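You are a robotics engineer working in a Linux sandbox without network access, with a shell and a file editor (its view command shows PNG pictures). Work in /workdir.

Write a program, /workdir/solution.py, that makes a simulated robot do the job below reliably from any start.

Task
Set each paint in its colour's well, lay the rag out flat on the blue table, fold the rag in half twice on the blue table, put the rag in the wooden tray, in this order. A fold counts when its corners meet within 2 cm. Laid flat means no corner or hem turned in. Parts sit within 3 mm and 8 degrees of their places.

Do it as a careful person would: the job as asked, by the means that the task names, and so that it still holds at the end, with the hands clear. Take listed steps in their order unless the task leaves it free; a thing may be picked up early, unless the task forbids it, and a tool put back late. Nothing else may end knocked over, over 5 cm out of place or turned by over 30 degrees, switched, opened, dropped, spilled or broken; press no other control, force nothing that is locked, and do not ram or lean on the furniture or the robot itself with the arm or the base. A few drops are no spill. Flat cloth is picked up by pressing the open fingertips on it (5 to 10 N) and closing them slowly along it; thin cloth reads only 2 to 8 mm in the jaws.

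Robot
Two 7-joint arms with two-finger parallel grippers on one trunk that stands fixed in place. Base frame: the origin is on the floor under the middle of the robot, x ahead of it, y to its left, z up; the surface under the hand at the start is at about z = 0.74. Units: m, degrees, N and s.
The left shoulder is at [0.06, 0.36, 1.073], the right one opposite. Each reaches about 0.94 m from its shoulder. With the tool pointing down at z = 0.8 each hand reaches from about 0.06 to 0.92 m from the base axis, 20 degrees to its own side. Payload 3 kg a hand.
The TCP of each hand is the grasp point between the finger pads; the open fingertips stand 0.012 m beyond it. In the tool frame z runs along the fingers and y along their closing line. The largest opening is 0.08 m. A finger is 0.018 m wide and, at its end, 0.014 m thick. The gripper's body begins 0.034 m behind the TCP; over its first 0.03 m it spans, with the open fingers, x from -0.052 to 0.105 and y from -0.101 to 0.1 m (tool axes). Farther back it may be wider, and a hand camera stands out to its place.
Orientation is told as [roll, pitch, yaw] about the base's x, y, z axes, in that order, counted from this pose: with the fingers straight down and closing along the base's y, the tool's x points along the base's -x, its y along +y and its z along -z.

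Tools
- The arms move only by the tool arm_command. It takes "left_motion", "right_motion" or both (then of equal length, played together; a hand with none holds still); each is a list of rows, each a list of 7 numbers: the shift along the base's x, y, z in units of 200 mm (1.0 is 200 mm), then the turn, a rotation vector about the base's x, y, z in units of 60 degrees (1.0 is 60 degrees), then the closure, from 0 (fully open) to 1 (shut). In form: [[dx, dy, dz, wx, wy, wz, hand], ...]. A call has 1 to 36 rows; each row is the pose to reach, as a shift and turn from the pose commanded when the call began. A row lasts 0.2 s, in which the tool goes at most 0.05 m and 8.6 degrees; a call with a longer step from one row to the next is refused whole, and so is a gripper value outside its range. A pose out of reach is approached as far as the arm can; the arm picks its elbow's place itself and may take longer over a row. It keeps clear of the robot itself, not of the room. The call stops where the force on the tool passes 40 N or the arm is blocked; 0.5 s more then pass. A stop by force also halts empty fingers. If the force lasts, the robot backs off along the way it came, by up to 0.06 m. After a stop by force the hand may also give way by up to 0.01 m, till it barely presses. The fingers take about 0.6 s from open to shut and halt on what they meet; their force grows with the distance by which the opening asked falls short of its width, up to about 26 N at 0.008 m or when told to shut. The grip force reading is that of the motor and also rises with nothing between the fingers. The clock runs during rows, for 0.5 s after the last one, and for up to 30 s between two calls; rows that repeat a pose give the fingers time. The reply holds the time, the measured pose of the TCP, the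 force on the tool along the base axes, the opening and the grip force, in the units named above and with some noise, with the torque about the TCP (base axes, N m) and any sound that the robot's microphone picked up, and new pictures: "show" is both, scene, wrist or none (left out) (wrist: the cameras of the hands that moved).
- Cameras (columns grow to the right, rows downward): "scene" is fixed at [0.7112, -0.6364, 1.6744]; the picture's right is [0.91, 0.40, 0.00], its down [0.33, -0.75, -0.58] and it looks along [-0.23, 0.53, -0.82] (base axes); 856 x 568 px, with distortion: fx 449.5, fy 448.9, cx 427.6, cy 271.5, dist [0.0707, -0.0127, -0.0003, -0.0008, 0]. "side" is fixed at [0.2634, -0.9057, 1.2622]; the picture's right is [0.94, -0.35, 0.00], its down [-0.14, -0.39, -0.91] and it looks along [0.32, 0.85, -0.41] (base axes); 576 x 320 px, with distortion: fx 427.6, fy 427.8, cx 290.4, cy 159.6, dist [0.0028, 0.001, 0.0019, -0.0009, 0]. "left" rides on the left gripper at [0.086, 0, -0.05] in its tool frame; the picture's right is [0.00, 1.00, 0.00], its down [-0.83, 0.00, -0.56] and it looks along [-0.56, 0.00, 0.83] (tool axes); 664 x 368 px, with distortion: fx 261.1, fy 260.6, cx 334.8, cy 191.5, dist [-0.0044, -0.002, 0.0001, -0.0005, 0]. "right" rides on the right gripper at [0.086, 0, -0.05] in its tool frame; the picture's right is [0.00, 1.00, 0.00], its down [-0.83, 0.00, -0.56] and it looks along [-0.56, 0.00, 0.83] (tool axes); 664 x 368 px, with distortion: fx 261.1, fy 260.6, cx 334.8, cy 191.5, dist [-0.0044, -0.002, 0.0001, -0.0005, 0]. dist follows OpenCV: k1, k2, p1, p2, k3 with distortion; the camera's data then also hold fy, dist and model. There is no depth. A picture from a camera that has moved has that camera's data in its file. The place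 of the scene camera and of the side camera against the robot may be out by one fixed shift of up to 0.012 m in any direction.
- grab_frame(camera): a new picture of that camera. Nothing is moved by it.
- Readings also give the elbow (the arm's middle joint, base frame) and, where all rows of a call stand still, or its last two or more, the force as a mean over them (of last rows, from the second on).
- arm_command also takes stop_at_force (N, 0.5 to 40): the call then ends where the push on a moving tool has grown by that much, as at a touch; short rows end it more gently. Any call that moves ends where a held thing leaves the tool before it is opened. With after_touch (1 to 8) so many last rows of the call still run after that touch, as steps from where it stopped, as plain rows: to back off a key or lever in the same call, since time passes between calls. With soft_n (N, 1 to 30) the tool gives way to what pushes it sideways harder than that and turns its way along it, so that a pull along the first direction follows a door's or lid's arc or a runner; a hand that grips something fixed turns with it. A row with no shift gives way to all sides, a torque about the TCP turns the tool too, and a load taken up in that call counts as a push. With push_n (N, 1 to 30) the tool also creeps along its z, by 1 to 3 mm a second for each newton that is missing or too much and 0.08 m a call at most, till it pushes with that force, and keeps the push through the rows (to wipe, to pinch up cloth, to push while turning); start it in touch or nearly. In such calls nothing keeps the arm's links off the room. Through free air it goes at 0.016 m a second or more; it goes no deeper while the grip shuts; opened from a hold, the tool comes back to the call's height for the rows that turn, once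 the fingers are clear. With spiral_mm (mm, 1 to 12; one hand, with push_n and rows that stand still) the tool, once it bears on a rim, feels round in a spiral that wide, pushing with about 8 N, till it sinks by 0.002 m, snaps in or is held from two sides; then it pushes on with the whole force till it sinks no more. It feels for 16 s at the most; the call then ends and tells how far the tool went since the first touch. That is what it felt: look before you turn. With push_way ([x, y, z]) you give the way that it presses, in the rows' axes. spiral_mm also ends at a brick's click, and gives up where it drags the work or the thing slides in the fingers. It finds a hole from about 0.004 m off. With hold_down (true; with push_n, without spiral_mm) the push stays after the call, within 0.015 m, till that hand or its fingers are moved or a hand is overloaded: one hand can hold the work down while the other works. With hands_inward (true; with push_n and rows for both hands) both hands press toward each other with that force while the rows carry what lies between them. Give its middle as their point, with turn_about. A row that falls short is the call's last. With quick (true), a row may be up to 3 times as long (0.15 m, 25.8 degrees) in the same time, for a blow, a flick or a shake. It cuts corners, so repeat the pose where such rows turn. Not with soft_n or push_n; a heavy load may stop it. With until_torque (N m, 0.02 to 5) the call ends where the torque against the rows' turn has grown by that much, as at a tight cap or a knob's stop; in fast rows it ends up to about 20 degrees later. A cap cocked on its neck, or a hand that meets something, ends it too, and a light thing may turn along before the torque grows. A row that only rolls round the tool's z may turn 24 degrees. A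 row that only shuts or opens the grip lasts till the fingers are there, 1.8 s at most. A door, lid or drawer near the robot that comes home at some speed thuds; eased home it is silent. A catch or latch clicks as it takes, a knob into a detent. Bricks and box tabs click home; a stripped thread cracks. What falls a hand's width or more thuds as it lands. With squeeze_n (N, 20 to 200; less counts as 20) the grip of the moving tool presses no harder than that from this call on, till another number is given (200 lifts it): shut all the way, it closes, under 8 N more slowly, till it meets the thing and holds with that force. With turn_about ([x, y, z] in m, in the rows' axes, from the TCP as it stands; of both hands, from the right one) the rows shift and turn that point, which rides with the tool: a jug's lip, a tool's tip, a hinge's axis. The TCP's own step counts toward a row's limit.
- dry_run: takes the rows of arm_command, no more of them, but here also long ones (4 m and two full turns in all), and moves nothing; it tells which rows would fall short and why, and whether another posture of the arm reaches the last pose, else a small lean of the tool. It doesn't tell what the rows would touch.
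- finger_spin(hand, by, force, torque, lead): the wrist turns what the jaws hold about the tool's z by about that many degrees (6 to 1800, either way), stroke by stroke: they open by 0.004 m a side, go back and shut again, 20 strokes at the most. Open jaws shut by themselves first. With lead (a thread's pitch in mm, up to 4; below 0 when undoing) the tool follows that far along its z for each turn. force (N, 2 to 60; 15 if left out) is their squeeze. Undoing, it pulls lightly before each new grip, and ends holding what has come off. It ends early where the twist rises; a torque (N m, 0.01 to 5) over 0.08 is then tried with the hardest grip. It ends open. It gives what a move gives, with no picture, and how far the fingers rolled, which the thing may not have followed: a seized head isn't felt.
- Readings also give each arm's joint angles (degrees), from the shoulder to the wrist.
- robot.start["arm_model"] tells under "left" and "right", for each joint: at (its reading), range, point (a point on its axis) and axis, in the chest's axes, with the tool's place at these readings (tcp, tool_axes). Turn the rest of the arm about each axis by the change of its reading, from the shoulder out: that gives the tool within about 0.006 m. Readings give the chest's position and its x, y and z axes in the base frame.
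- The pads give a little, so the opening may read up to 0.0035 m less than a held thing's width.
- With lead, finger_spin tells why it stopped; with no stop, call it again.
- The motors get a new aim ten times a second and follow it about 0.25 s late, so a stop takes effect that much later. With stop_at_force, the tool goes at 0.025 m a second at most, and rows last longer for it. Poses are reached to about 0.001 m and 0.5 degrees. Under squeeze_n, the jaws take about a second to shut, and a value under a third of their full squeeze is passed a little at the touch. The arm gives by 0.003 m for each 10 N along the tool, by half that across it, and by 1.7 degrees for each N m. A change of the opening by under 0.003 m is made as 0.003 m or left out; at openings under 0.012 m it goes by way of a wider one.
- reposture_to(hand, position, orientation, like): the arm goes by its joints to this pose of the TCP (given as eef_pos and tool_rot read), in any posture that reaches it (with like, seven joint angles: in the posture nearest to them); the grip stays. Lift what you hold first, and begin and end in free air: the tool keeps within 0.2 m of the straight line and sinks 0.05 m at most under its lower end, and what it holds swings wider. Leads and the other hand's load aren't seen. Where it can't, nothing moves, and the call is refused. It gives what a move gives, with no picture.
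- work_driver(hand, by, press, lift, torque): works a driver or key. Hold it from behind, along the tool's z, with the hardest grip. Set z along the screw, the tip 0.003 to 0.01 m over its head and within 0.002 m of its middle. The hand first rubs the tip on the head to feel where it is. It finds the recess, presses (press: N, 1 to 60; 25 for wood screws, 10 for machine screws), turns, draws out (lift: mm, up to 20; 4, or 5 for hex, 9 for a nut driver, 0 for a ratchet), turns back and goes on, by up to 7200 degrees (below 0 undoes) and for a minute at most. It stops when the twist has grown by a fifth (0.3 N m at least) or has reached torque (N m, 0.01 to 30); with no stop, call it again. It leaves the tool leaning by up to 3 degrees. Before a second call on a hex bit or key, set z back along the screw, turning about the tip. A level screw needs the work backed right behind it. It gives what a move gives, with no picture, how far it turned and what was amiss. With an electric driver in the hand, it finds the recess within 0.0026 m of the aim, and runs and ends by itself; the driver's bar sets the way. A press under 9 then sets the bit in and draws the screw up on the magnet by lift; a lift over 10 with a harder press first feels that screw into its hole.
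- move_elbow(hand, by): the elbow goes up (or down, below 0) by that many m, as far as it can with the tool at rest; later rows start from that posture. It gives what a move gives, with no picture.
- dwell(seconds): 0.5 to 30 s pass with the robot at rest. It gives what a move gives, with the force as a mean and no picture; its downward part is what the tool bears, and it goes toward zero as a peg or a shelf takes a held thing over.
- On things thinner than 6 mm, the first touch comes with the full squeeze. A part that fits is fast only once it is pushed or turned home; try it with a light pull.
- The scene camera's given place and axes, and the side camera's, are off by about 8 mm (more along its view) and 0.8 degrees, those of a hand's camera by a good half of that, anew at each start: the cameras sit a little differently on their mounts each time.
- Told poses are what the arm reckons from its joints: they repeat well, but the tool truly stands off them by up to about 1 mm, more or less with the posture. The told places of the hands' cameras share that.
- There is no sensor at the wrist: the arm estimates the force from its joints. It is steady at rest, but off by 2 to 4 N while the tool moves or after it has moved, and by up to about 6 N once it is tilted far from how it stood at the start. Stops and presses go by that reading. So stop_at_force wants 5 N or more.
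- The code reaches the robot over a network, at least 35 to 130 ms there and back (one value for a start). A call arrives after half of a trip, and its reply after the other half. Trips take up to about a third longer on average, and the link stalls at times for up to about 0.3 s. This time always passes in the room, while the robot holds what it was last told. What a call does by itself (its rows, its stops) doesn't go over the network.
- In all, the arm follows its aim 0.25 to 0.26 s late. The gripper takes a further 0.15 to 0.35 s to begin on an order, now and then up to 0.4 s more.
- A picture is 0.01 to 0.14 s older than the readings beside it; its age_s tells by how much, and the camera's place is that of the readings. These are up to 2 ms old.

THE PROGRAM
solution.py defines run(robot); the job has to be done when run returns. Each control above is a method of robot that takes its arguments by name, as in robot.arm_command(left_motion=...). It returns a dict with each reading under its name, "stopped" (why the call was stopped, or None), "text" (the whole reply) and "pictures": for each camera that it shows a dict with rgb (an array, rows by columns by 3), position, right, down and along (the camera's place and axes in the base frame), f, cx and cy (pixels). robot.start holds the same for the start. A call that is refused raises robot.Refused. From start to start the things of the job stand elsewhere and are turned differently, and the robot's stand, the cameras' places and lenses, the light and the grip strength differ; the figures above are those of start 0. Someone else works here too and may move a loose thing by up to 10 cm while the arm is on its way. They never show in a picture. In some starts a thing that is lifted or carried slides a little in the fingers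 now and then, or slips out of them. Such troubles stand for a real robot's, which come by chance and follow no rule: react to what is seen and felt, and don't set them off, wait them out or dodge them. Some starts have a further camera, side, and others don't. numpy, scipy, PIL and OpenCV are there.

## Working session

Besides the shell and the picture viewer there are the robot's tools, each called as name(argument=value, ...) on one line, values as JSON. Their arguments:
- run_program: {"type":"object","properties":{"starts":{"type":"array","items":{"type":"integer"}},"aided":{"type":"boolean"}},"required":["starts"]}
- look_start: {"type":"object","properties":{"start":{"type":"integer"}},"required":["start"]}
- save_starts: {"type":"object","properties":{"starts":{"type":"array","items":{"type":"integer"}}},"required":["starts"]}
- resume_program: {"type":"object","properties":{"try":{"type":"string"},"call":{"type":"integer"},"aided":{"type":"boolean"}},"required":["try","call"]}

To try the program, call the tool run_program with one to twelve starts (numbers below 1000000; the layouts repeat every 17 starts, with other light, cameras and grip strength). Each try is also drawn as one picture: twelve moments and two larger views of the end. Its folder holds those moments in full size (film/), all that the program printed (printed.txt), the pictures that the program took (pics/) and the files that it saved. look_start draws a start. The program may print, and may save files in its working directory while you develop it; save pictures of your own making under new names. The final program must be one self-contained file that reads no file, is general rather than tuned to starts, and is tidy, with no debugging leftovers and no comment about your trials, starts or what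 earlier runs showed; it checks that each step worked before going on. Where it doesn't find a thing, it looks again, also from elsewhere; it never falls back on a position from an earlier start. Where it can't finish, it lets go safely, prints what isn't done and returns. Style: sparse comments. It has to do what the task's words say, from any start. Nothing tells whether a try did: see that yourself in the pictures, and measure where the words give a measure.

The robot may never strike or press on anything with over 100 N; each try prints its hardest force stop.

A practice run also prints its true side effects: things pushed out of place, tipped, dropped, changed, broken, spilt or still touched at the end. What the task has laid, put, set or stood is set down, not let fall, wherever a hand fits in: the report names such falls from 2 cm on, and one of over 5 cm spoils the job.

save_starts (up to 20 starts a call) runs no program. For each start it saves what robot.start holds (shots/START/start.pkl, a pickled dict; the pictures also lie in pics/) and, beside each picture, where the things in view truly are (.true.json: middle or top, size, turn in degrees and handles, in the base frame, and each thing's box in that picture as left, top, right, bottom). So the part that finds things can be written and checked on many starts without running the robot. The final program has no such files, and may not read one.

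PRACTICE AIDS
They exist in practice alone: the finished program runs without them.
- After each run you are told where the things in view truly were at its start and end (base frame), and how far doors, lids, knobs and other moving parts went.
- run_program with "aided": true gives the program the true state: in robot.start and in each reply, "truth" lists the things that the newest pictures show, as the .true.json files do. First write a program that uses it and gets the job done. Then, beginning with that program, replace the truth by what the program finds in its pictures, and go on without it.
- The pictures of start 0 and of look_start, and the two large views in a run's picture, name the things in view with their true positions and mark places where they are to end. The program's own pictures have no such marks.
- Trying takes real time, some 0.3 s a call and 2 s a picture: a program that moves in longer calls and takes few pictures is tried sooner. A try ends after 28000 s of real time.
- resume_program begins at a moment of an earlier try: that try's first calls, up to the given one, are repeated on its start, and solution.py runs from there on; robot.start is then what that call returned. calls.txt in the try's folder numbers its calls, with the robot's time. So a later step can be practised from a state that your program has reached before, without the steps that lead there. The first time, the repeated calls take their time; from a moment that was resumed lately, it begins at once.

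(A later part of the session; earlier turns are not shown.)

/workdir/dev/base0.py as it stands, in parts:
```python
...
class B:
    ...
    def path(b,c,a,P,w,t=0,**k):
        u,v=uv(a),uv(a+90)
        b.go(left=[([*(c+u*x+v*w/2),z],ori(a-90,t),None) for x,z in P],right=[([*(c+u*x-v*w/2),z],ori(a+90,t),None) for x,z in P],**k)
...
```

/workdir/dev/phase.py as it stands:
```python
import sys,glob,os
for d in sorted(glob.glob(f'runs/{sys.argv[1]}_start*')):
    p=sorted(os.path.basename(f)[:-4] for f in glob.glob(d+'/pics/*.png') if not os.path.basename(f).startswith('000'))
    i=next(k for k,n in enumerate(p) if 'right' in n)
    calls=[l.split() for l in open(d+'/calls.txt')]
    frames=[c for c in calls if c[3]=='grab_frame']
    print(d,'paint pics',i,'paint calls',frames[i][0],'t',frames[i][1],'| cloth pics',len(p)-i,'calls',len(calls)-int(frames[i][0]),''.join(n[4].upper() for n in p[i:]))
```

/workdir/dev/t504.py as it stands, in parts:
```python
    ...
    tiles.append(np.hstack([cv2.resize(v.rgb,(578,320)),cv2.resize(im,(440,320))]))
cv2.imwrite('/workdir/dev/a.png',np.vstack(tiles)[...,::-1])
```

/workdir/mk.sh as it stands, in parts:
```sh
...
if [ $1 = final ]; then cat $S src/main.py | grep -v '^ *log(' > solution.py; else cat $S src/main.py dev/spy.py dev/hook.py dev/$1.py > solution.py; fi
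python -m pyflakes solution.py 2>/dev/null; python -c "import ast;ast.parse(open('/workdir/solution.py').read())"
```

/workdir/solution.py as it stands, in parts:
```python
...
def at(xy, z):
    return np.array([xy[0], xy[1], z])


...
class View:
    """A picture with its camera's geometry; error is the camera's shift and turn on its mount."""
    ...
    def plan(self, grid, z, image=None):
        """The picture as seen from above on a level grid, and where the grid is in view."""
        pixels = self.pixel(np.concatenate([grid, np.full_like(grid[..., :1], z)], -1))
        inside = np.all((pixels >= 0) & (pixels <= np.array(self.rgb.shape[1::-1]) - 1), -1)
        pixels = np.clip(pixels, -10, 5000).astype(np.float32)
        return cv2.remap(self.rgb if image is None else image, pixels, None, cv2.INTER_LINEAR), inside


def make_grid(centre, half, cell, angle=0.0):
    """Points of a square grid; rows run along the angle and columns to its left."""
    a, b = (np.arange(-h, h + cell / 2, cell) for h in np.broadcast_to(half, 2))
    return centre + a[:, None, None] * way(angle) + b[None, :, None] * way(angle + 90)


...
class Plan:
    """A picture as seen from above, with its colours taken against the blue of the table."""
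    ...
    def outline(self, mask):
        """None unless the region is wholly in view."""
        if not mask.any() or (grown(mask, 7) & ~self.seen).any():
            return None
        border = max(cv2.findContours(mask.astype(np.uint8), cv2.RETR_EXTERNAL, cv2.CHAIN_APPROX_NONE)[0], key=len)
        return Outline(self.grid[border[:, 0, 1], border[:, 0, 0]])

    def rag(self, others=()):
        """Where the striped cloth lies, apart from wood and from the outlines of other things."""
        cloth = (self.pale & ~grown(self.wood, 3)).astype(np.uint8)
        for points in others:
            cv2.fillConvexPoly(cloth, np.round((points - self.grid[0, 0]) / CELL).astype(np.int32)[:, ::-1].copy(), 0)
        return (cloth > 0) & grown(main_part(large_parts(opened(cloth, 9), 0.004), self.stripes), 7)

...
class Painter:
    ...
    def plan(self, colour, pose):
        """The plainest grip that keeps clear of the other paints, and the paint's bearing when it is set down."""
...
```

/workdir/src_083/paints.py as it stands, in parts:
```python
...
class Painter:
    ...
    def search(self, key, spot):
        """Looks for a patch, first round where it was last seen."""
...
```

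View /workdir/dev/p710.png

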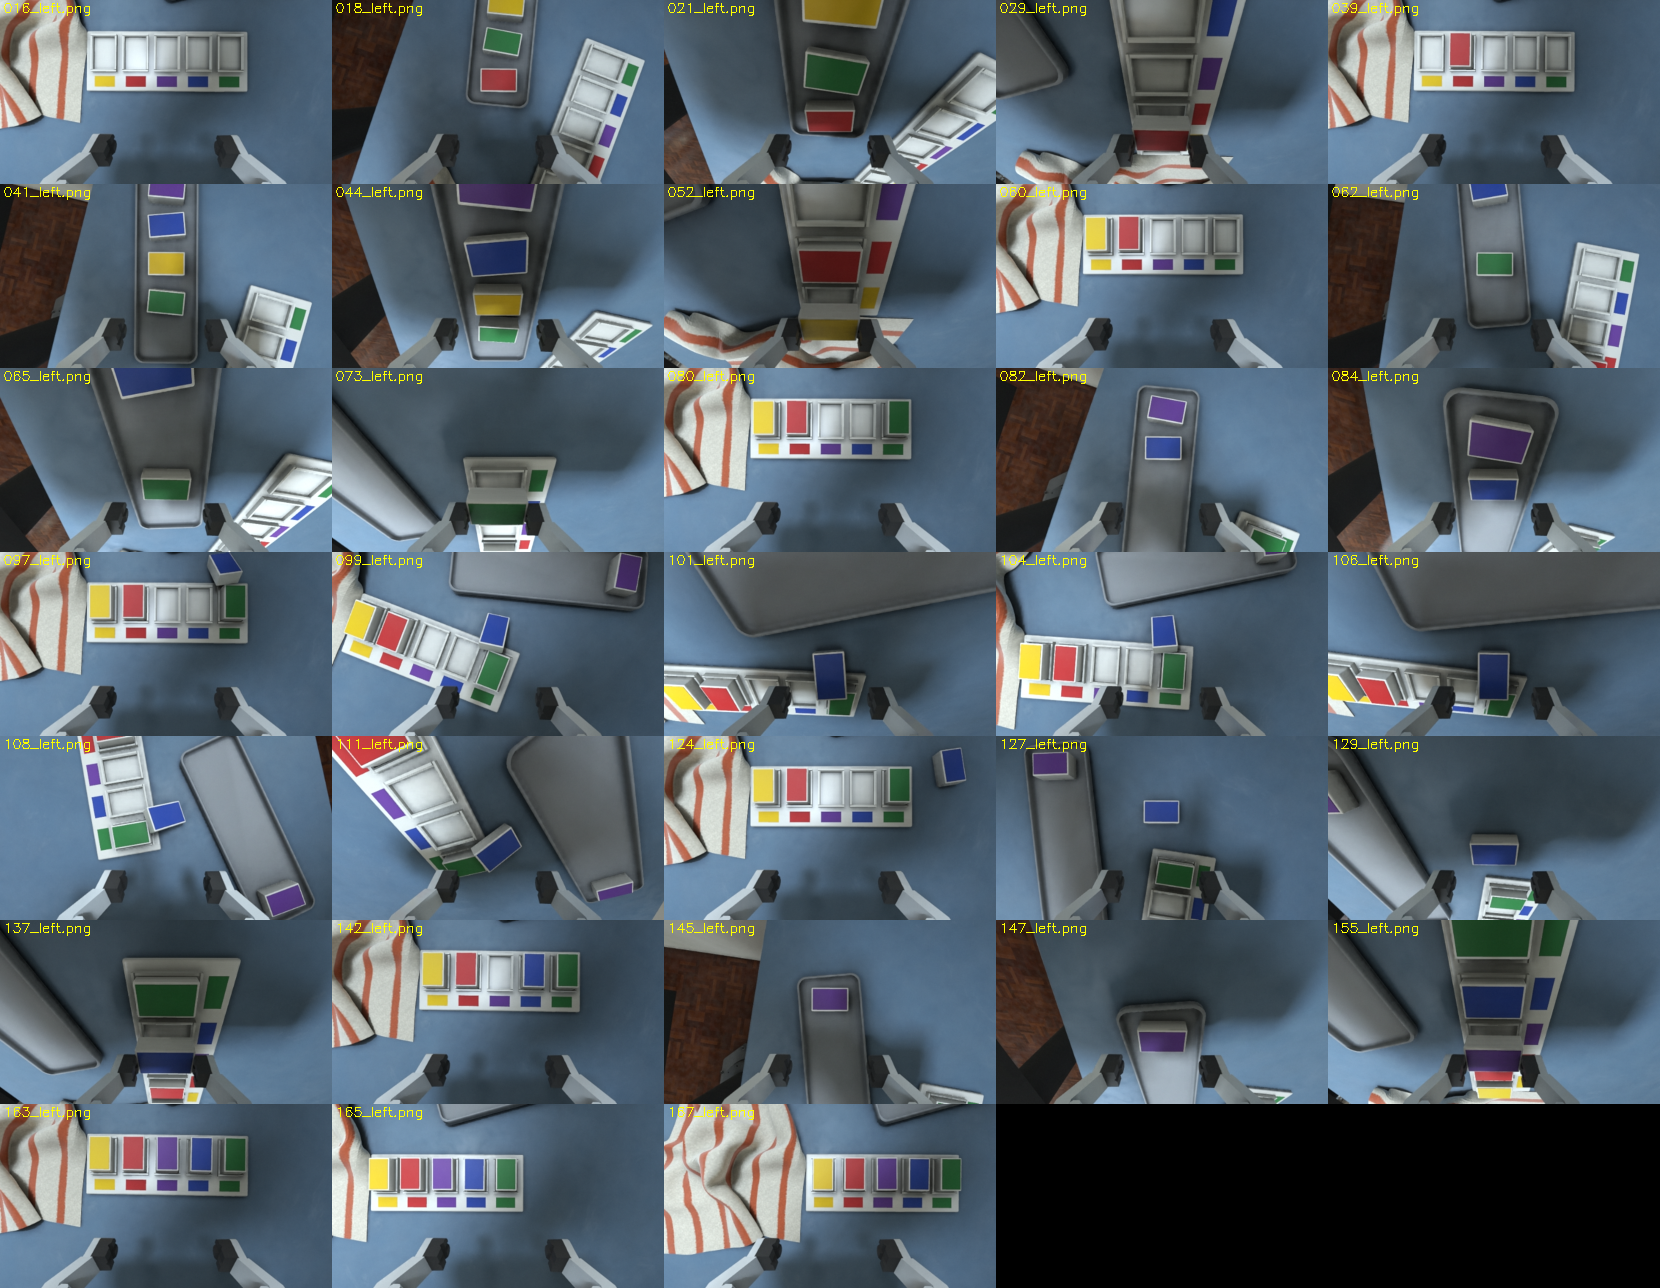

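View /workdir/dev/p703.png

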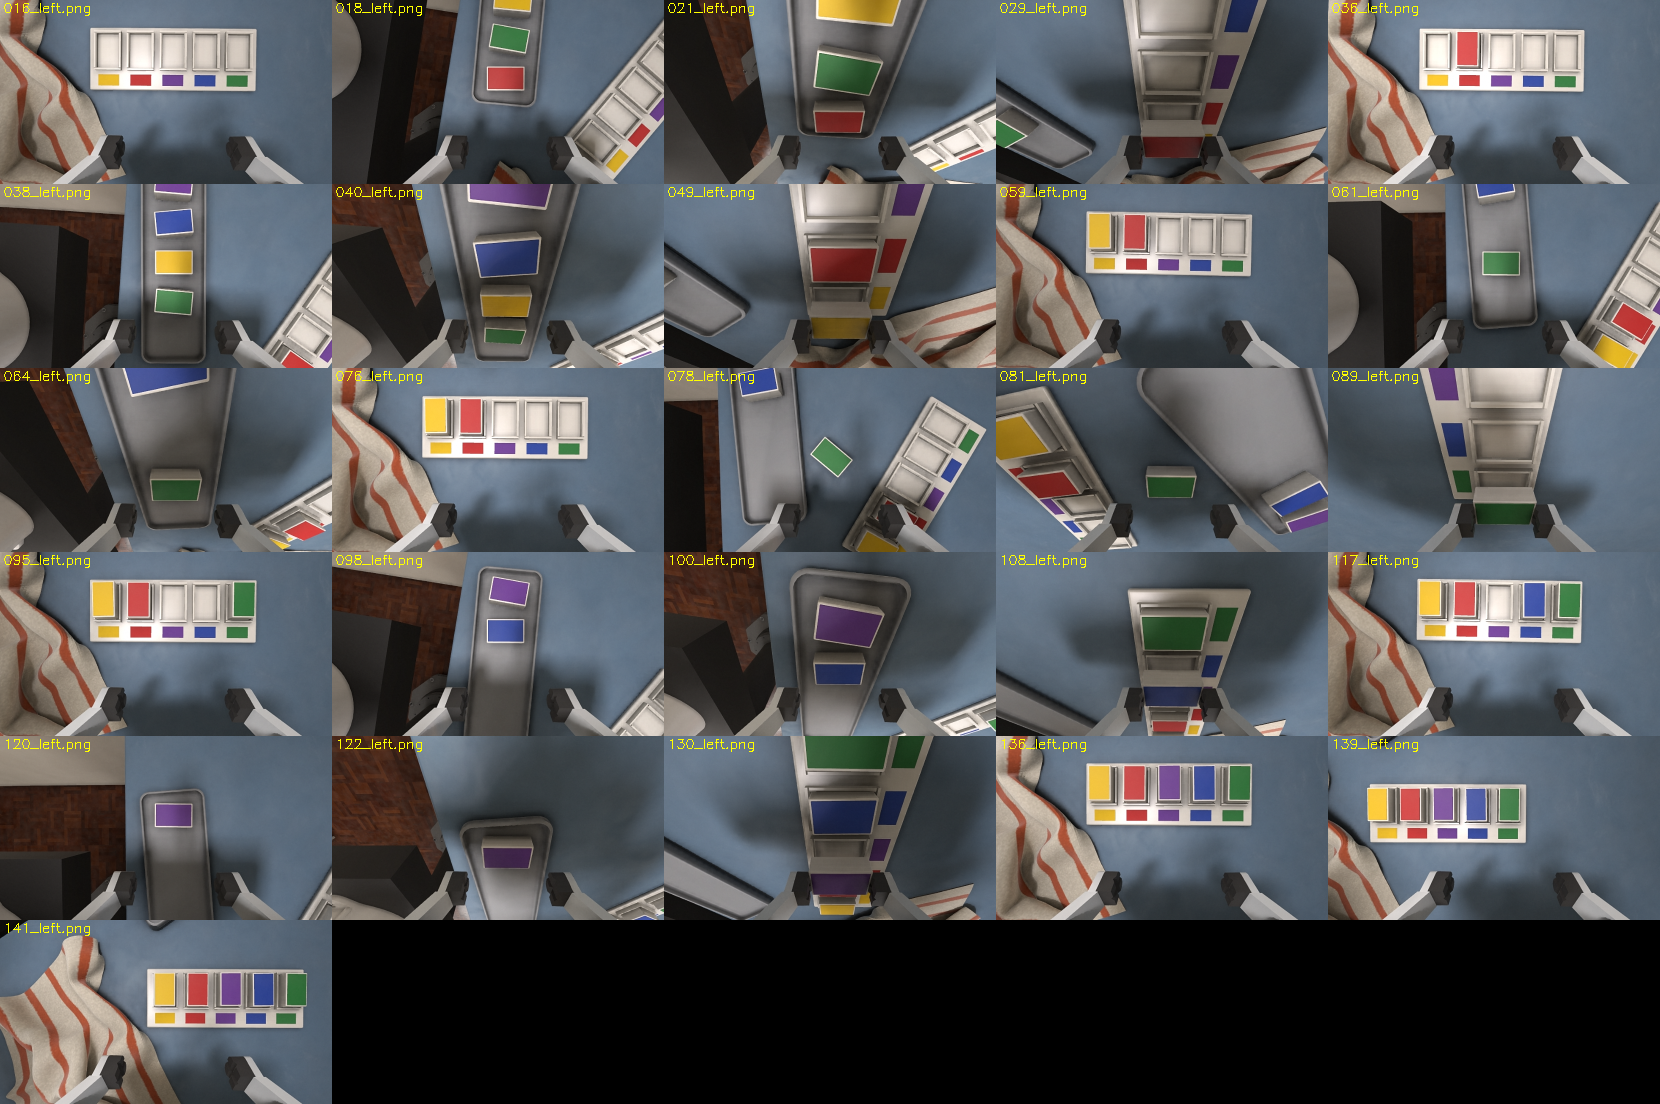

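View /workdir/dev/p701.png

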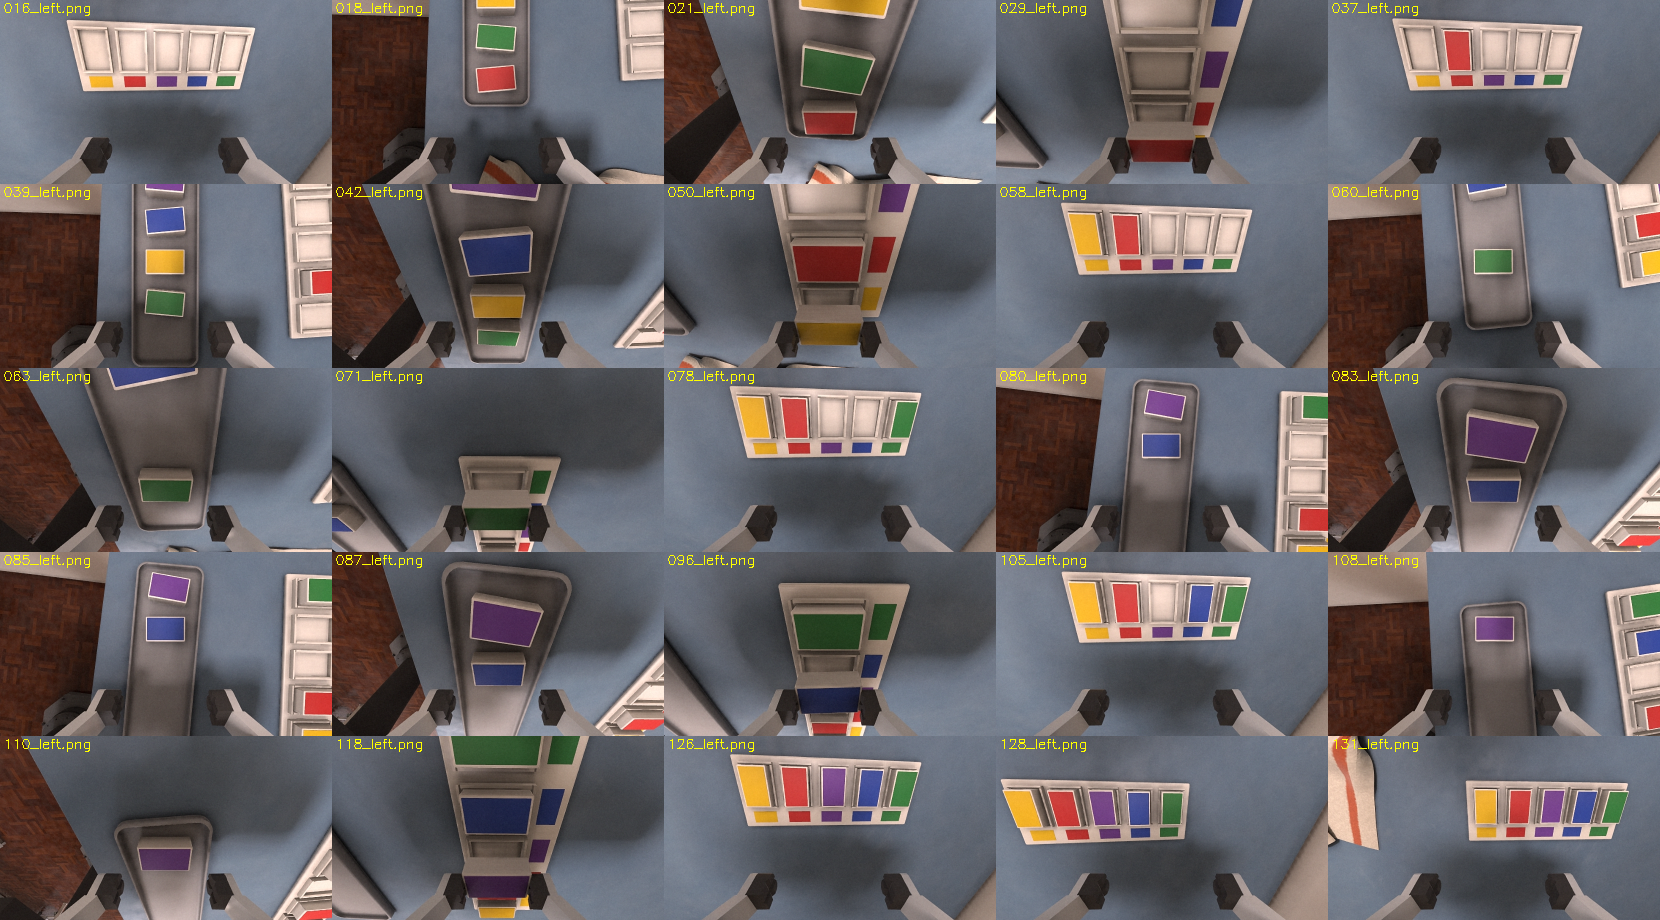

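```bash
cd /workdir && cat > dev/stages.py <<'E'
import sys,glob,os,re,cv2,numpy as np
run=sys.argv[1]
sheets={k:[] for k in ('pal','flat','f1','f2','tray')}
for d in sorted(glob.glob(f'runs/{run}_start*')):
    p=sorted(os.path.basename(f) for f in glob.glob(d+'/pics/*.png') if not os.path.basename(f).startswith('000'))
    s=''.join(n[4].upper() for n in p)
    i=s.index('R')
    m=re.search('L{6,}R',s[i:]); e=i+m.end()-1
    idx={'pal':i-3,'flat':e-2,'f1':e+3,'f2':e+7,'tray':len(p)-1}
    for k,j in idx.items():
        im=cv2.imread(f'{d}/pics/{p[min(j,len(p)-1)]}')[:,130:540].copy()
        cv2.putText(im,d[-3:]+' '+p[min(j,len(p)-1)][:-4],(3,14),0,.5,(0,255,255),1)
        sheets[k].append(im if k!='pal' else im[30:230])
for k,ims in sheets.items():
    while len(ims)%4: ims.append(ims[0]*0)
    cv2.imwrite(f'dev/s_{k}.png',np.vstack([np.hstack(ims[i:i+4]) for i in range(0,len(ims),4)]))
E
python dev/stages.py 084
```

```text
(no output)
```

View /workdir/dev/s_flat.png

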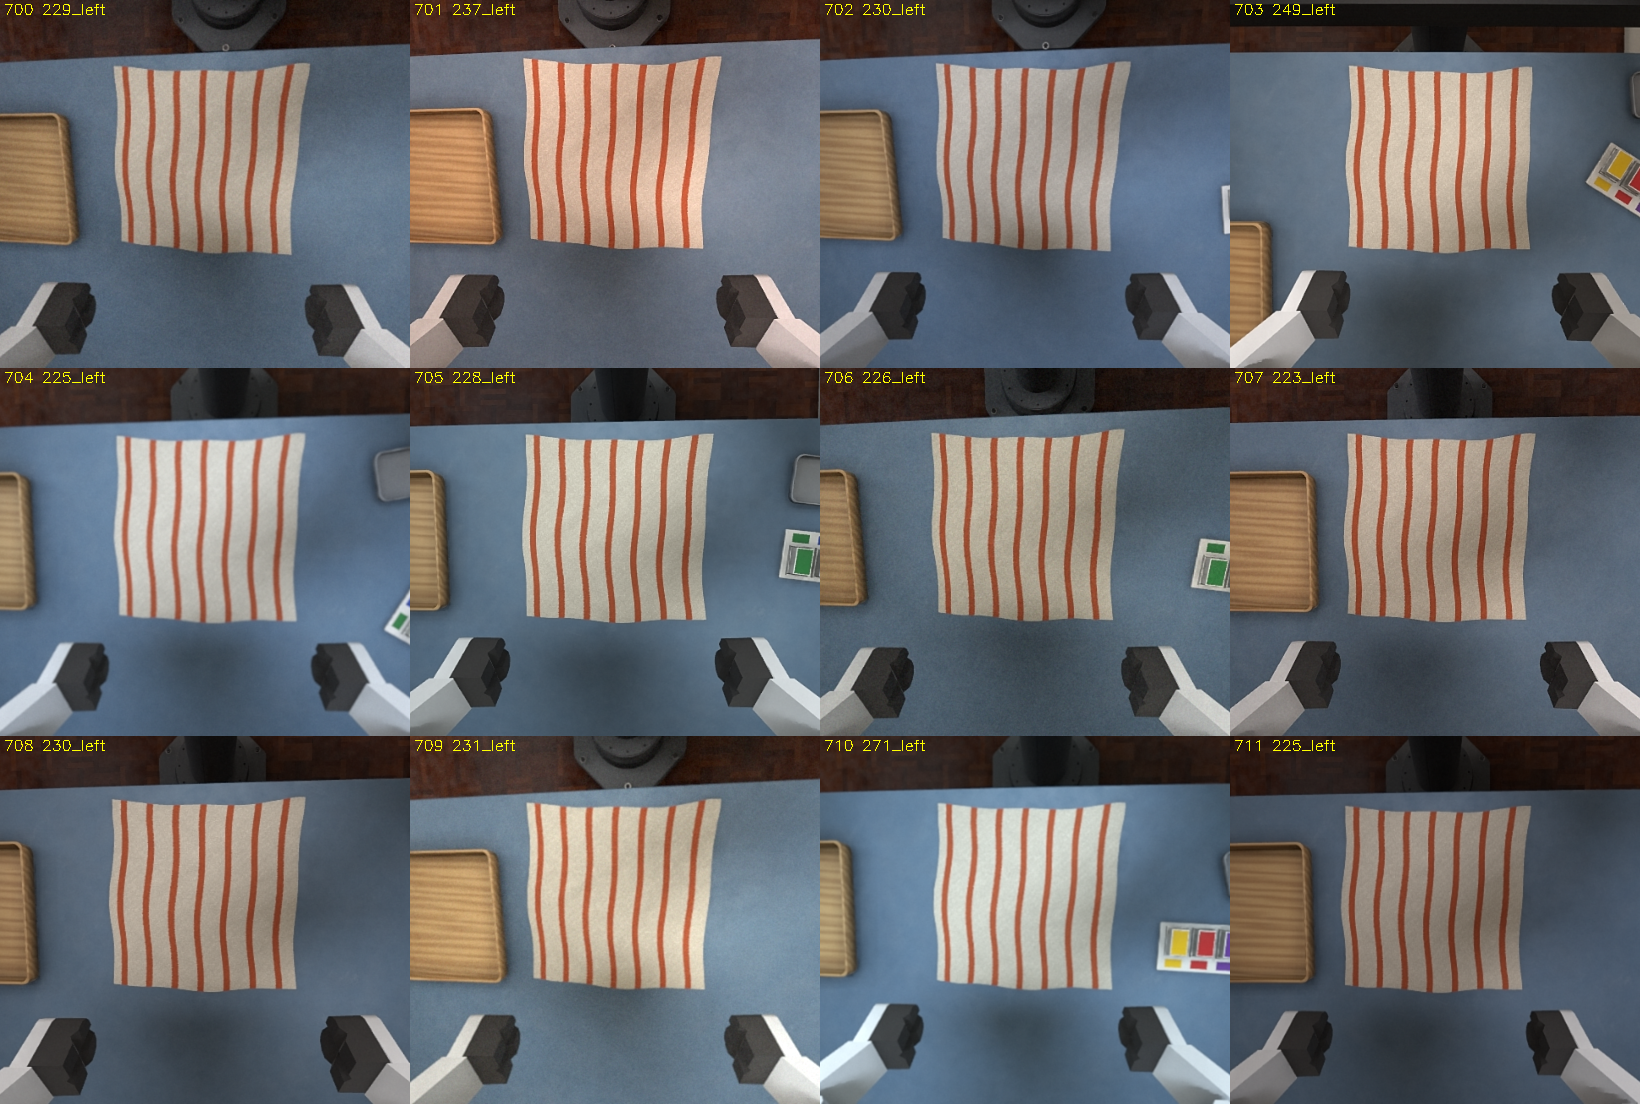

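View /workdir/dev/s_pal.png

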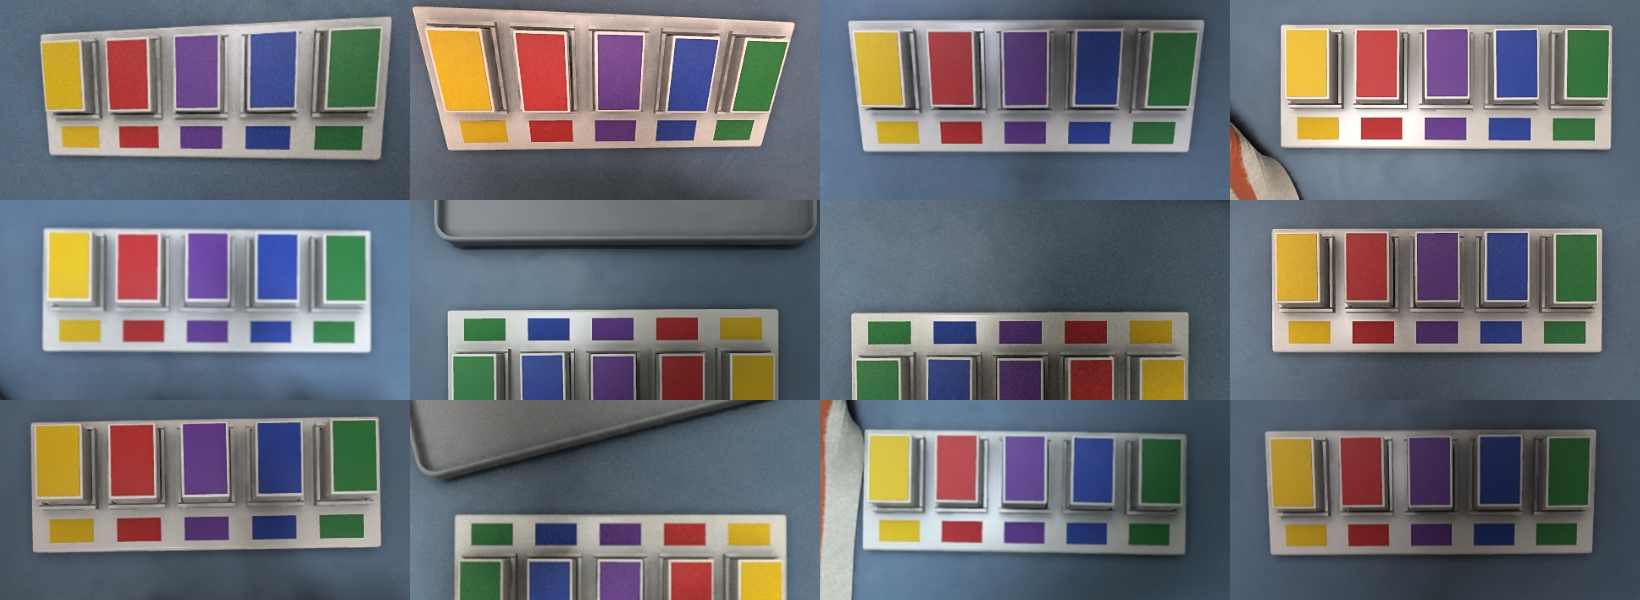

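View /workdir/dev/s_f2.png

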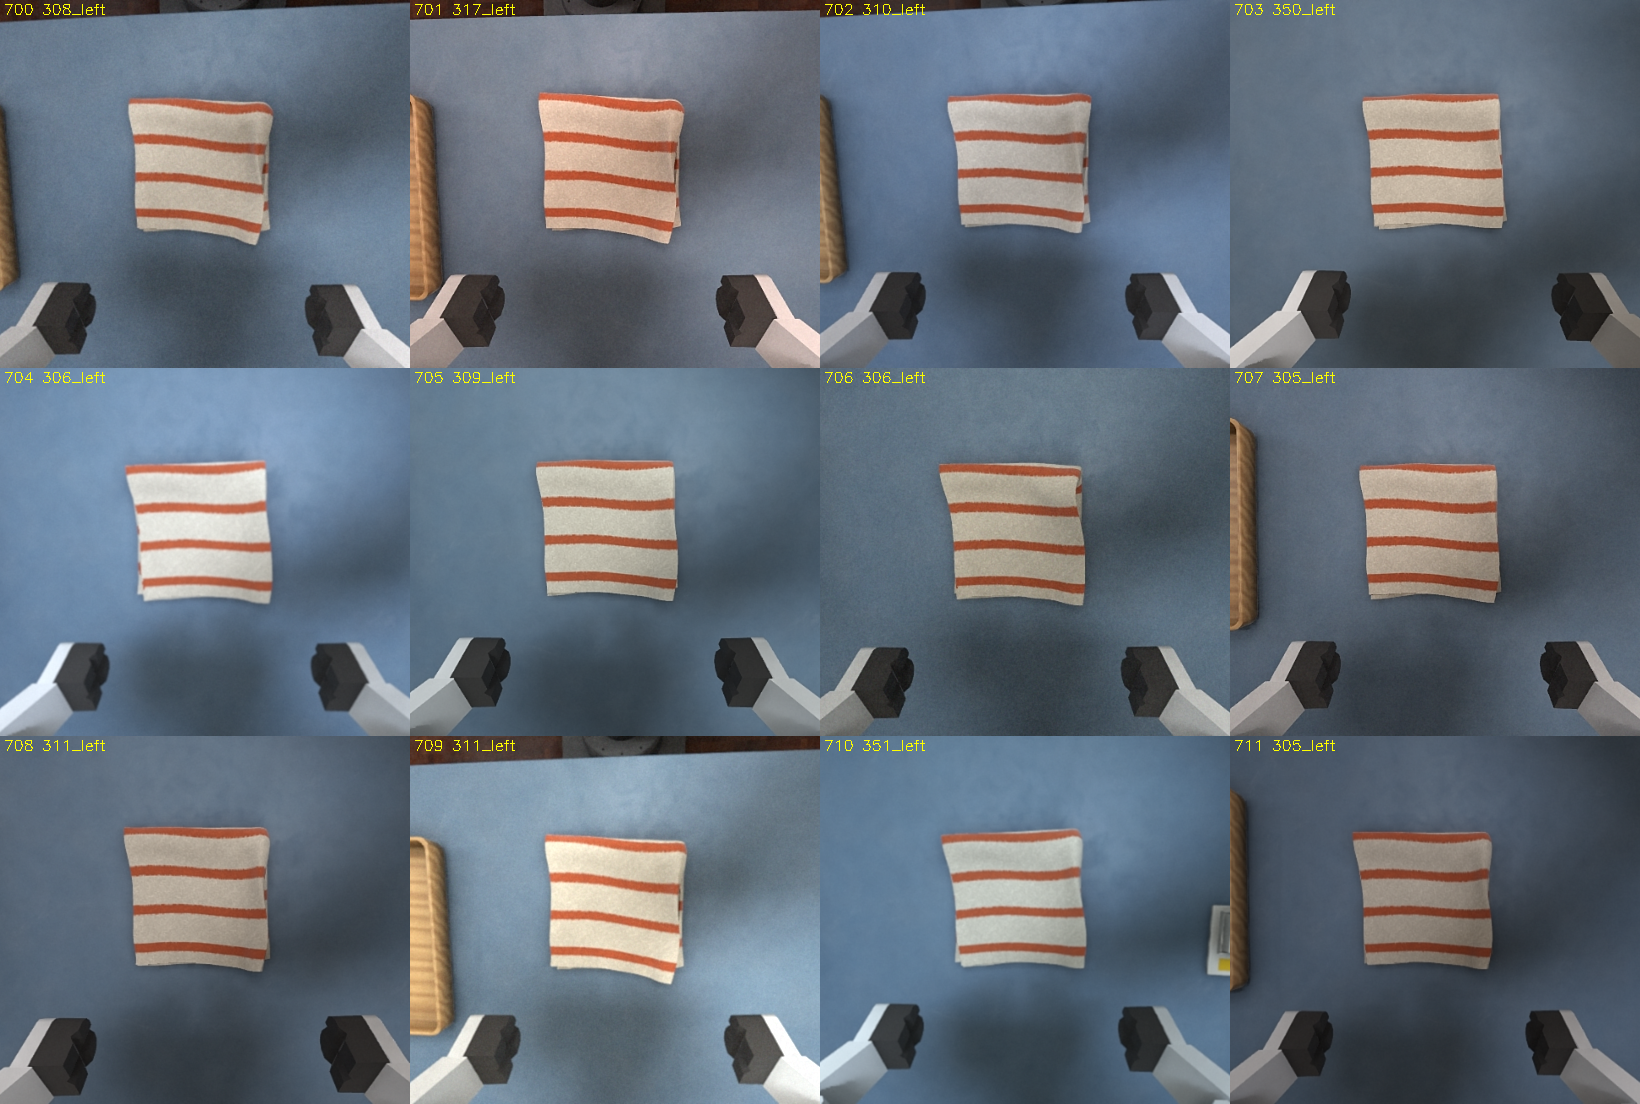

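```bash
cd /workdir && cat > dev/zoomf2.py <<'E'
import sys,glob,os,re,cv2,json,numpy as np
sys.path.insert(0,'/workdir')
import importlib.util
spec=importlib.util.spec_from_file_location('sol','/workdir/solution.py'); S=importlib.util.module_from_spec(spec); spec.loader.exec_module(S)
run=sys.argv[1]; only=sys.argv[2:]
def load(f):
    j=json.load(open(f[:-4]+'.json')); j['rgb']=cv2.imread(f)[...,::-1].copy(); return j
ims=[]
for d in sorted(glob.glob(f'runs/{run}_start*')):
    if only and d.split('start')[1] not in only: continue
    p=sorted(os.path.basename(f) for f in glob.glob(d+'/pics/*.png') if not os.path.basename(f).startswith('000'))
    s=''.join(n[4].upper() for n in p); i=s.index('R')
    m=re.search('L{6,}R',s[i:]); e=i+m.end()-1
    row=[]
    for k in (7,8):
        pic=load(f'{d}/pics/{p[e+k]}')
        v=S.View(pic); pl=S.Plan(v,0.742); o=pl.outline(pl.rag())
        g=S.make_grid(o.middle,0.125,0.0006)
        im=v.plan(g,0.745)[0][...,::-1].copy()
        for t in range(0,im.shape[0],33): im[t,:6]=255; im[:6,t]=255
        cv2.putText(im,d[-3:]+' '+p[e+k][:-4]+' eye %.2f %.2f %.2f'%tuple(v.origin-S.at(o.middle,.74)),(8,22),0,.45,(0,255,255),1)
        row.append(im)
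    ims+=row
while len(ims)%4: ims.append(ims[0]*0)
cv2.imwrite('dev/a.png',np.vstack([np.hstack(ims[i:i+4]) for i in range(0,len(ims),4)]))
E
head -c 700 runs/084_start700/pics/308_left.json; python dev/zoomf2.py 084 700 701 702 709
```

```text
{"position": [0.6081, 0.0261, 1.0601], "right": [0.0068, 0.9965, -0.0823], "down": [0.99, 0.0049, 0.1409], "along": [0.1409, -0.0824, -0.9866], "f": 261.1, "cx": 334.8, "cy": 191.5, "fy": 260.6, "dist": [-0.0044, -0.002, 0.0001, -0.0005, 0], "model": "radial", "age_s": 0.026}
```

View /workdir/dev/a.png

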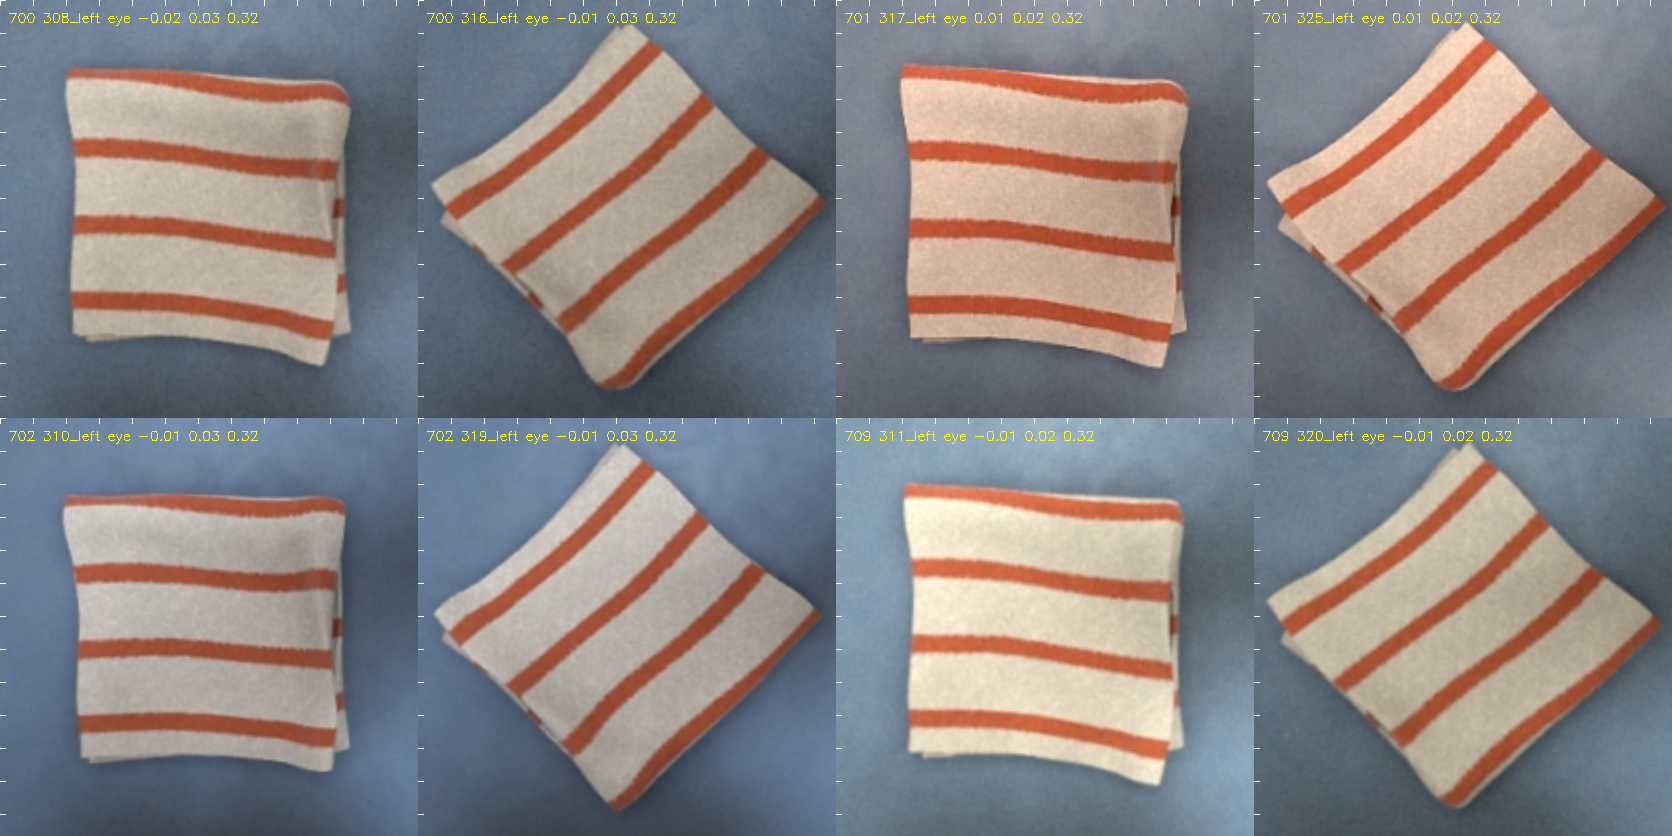

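```bash
cd /workdir; python dev/zoomf2.py 084 703 704 705 706 707 708 710 711; cat dev/bias.py; cat dev/x2.py; cat dev/hook.py; cat dev/spy.py
```

```text
import subprocess,re,numpy as np,itertools,sys
from scipy.optimize import minimize
np.set_printoptions(precision=1,suppress=True,linewidth=200)
D=[]
AL={'old':([1,.5,0,-5],[1,.5,0,-5]),'82':([-2,2.5,-2.5,-6],[4.5,2,0,-7.5]),'83':([-2,2.2,-1.8,-5.8],[3,1.5,0,-6.8])}
def norm(v,r,c):
    d=np.array(AL['83'][c])-AL.get(r,AL['old'] if int(r)<82 else AL['83'])[c]; v=v.copy()
    s=np.array([[d[1],-d[0]],[-d[1]+d[2],-d[0]+d[3]],[d[2],d[3]]]); v[2:5,:2]+=s; v[5:8,:2]+=np.c_[-s[:,1],s[:,0]]; v[:2,:2]+=d[:2]
    return v

for r in sys.argv[1:]:
    for l in subprocess.run(['python','res.py',r],capture_output=True,text=True).stdout.split('\n'):
        m=re.search(r' e(\d+) .*F1 (\S+) (\S+) .*F2 (\S+) (\S+) (\S+) =.* T (\S+) (\S+) (\S+) =',l)
        if m and '<N>' not in l:
            v=np.array([g.split(',') for g in m.groups()[1:]],float); D.append((int(m[1]),norm(v,r,int(m[1])<280),l.split()[0]))
def mx(P): return max(np.linalg.norm(a-b) for a,b in itertools.combinations(np.vstack([P,[0,0,0]]),2))
def sim(v,d):
    F=v[2:5].copy(); T=v[5:8].copy()
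    s=np.array([[d[1],-d[0]],[-d[1]+d[2],-d[0]+d[3]],[d[2],d[3]]])
    F[:,:2]+=s; T[:,:2]+=np.c_[-s[:,1],s[:,0]]
    return mx(F),mx(T)
for name,sel in (('cramped',lambda e:e<280),('near',lambda e:280<=e<320),('rest',lambda e:e>=320),('near+rest',lambda e:e>=280)):
    V=np.array([v for e,v,s in D if sel(e)]); print(name,len(V)); print(V.mean(0)[:,:2].ravel()); print(V.std(0)[:,:2].ravel())
    cost=lambda d:np.mean([np.mean(np.array(sim(v,d))**4) for v in V])**.25
    d=minimize(cost,np.zeros(4),method='Powell').x
    for x in (np.zeros(4),d):
        M=np.array([sim(v,x) for v in V]); print('  d',x,'mean',M.mean(0),'top F',np.sort(M[:,0])[-4:],'top T',np.sort(M[:,1])[-4:])
def run(robot): go(robot, paints=False)

START = int(_os.getcwd().split('start')[-1])
import sys as _sys
def I(a): return np.round(np.asarray(a, float) * 1000).astype(int)
def UV(spy, name, o=(0, 0), fresh=False):
    if not spy.truth: return
    if fresh: spy.grab_frame(camera='scene')
    t = spy.thing('rag')
    if not t or 'own_corners' not in t[0]: return
    t = t[0]; c = np.array(t['own_corners']); d = c[:, :2] - o; D = lambda i, j: int(1000 * np.linalg.norm(c[i] - c[j]))
    log('UV', name, 'u', I(d[:, 0]), 'v', I(d[:, 1]), 'z', I(c[:, 2] - 0.74), 'max', max(D(i, j) for i in range(4) for j in range(4)), 'top', round(t['top_z'] * 1000 - 740), 'open', t['lies_open'])
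    return c
def _wrap(cls, name, after):
    f = getattr(cls, name)
    def g(s, *a, **k):
        who = _sys._getframe(1).f_code.co_name; log('>>', name, 'from', who); r = f(s, *a, **k); after(s, r, who); return r
    setattr(cls, name, g)
_view = Rig.view
def _v(s, h): s.last_view = _view(s, h); return s.last_view
Rig.view = _v
_N = {}
def _tag(who): _N[who] = _N.get(who, 0) + 1; return f'{who}{_N[who]}'
def _shot(view, name, middle, z, points=None):
    g = make_grid(middle, 0.21, 0.001); im = view.plan(g, z)[0][..., ::-1].copy()
    if points is not None: cv2.polylines(im, [np.round((points - g[0, 0]) / 0.001).astype(np.int32)[:, ::-1].copy()], True, (0, 255, 0))
    cv2.imwrite(f't_{name}.png', im[::-1, ::-1])
def _look(s, rag, who):
    n = _tag(who); _shot(s.rig.last_view, n, rag.middle, RAG_Z, rag.points); c = rag.corners(); a = rag.heading(0)
    log('SEE', n, 'u', I(c[:, 0] - s.edge), 'v', I(c[:, 1]), 'size', I(rag.size(a)), 'angle', round(a, 1), 'area', round(rag.area / 0.1024, 3)); UV(s.rig.robot, n, (s.edge, 0))
_wrap(Folder, 'look', _look)
def _scoop(s, r, who):
    n = _tag('shut_' + who); log('N', n, r, s.rig.gap('left'), s.rig.gap('right')); UV(s.rig.robot, n, (s.edge, 0), True)
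_wrap(Folder, 'scoop', _scoop)
for _n in ('first_fold', 'second_fold', 'lay_flat', 'take_square', 'lay_in_tray', 'turn_over'): _wrap(Folder, _n, lambda s, r, who, n=_n: log('N', n, r))
def _tray(s, r, who):
    n = _tag('tray'); _shot(s.rig.last_view, n, s.tray.middle, 0.748); log('N in_tray', r, s.rag and I(s.rag.size(s.rag.heading(0)))); UV(s.rig.robot, n, s.tray.middle)
_wrap(Folder, 'in_tray', _tray)
def _find(s, r, who):
    t = s.rig.robot.truth and s.rig.robot.thing('wooden tray')
    log('TRAY', I(s.middle), round(s.angle), t and (I(s.middle - t[0]['centre'][:2]), round(wrap(s.angle - t[0]['yaw'], 90), 1)))
_wrap(Tray, 'find', _find)
_follow = Folder.follow
def _f(s, poses, **k):
    r = _follow(s, poses, **k); who = _sys._getframe(1).f_code.co_name
    if PICS and k.get('rest') and who == 'scoop':
        n = _tag(who)
        for h in poses[0]: cv2.imwrite(f'v_{n}_{h[0]}.png', _view(s.rig, h).rgb[..., ::-1])
    return r
Folder.follow = _f; PICS = True

_run = run
def go(robot, paints=True):
    if not paints: Painter.set_all = Painter.calibrate
    spy = Spy(robot)
    try: _run(spy)
    except Exception:
        import traceback; log('TROUBLE', traceback.format_exc())
    log('N time', spy.last['time'], spy.n, round(_time.time() - _T0))
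def resumed(robot, run):
    import re
    L = open(f'/workdir/runs/{run:03d}_start{START}/log.txt').read().split('\n'); spy = Spy(robot); rig = Rig(spy); f = Folder(rig)
    rig.opening = {h: rig.gap(h) for h in HANDS}
    rig.camera_error['left'] = np.array(re.search(r'\[(.*?)\]', [l for l in L if l.startswith('calib')][-1])[1].split(), float)
    f.edge, f.lane, f.end = np.array(next(l for l in L if l.startswith('N table')).split()[2::2], float) / 1000
    f.palette = object.__new__(Palette); f.palette.middle = np.array([0.6, 0.7]); f.palette.angle = 0
    return spy, rig, f


import os as _os, time as _time, json as _json
_LOG = open('log.txt', 'w')
def log(*a): print(*a, file=_LOG, flush=True)
np.set_printoptions(precision=4, suppress=True, linewidth=200)
_T0 = _time.time(); LIMIT = 3000
class Spy:
    def __init__(s, r):
        s.r = r; s.start = r.start; s.Refused = r.Refused; s.n = 0; s.truth = r.start.get('truth'); s.last = r.start
    def __getattr__(s, name):
        f = getattr(s.r, name)
        def call(**k):
            t0 = _time.time()
            if t0 - _T0 > LIMIT: raise SystemError('time')
            r = f(**k); s.n += name != 'dry_run'
            if r.get('truth'): s.truth = r['truth']
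            if name == 'dry_run': return r
            if name == 'grab_frame':
                log(f"#{s.n} pic {k['camera']}")
                if r.get('truth'): _json.dump(r['truth'], open(f'truth_{s.n}.json', 'w'))
                return r
            s.last = r
            hs = [h for h in ('left', 'right') if h + '_motion' in k or k.get('hand') == h]
            o = ' '.join(f'{a}={v}' for a, v in k.items() if not a.endswith('_motion'))
            log(f"#{s.n} t={r.get('time')} ({_time.time()-t0:.0f}s) {name if name!='arm_command' else len(k[hs[0]+'_motion'])} {o}")
            for h in hs: log(f"    {h[0]} {r[h+'_eef_pos']} {r[h+'_tool_rot']} F={r[h+'_contact_force']} gap={r[h+'_finger_gap']} gf={r[h+'_grasp_force']} q={[round(x) for x in r[h+'_joint angles']]}")
            if r.get('stopped'): log('    STOP', r['stopped'])
            for l in r['text'].split('\n'):
                if l and not l.startswith(('left_', 'right_', 'time', 'chest', 'stopped in', 'stops so far')) and 'joints allow' not in l: log('    TEXT', l)
            return r
        return call
    def thing(s, name): return [t for t in s.truth if t['name'] == name]
def variant(tag):
    for i in range(100):
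        try: _os.mkdir(f'/tmp/var_{tag}_{i}'); return i
        except FileExistsError: passTraceback (most recent call last):
  File "/workdir/dev/zoomf2.py", line 18, in <module>
    g=S.make_grid(o.middle,0.125,0.0006)
                  ^^^^^^^^
AttributeError: 'NoneType' object has no attribute 'middle'
```

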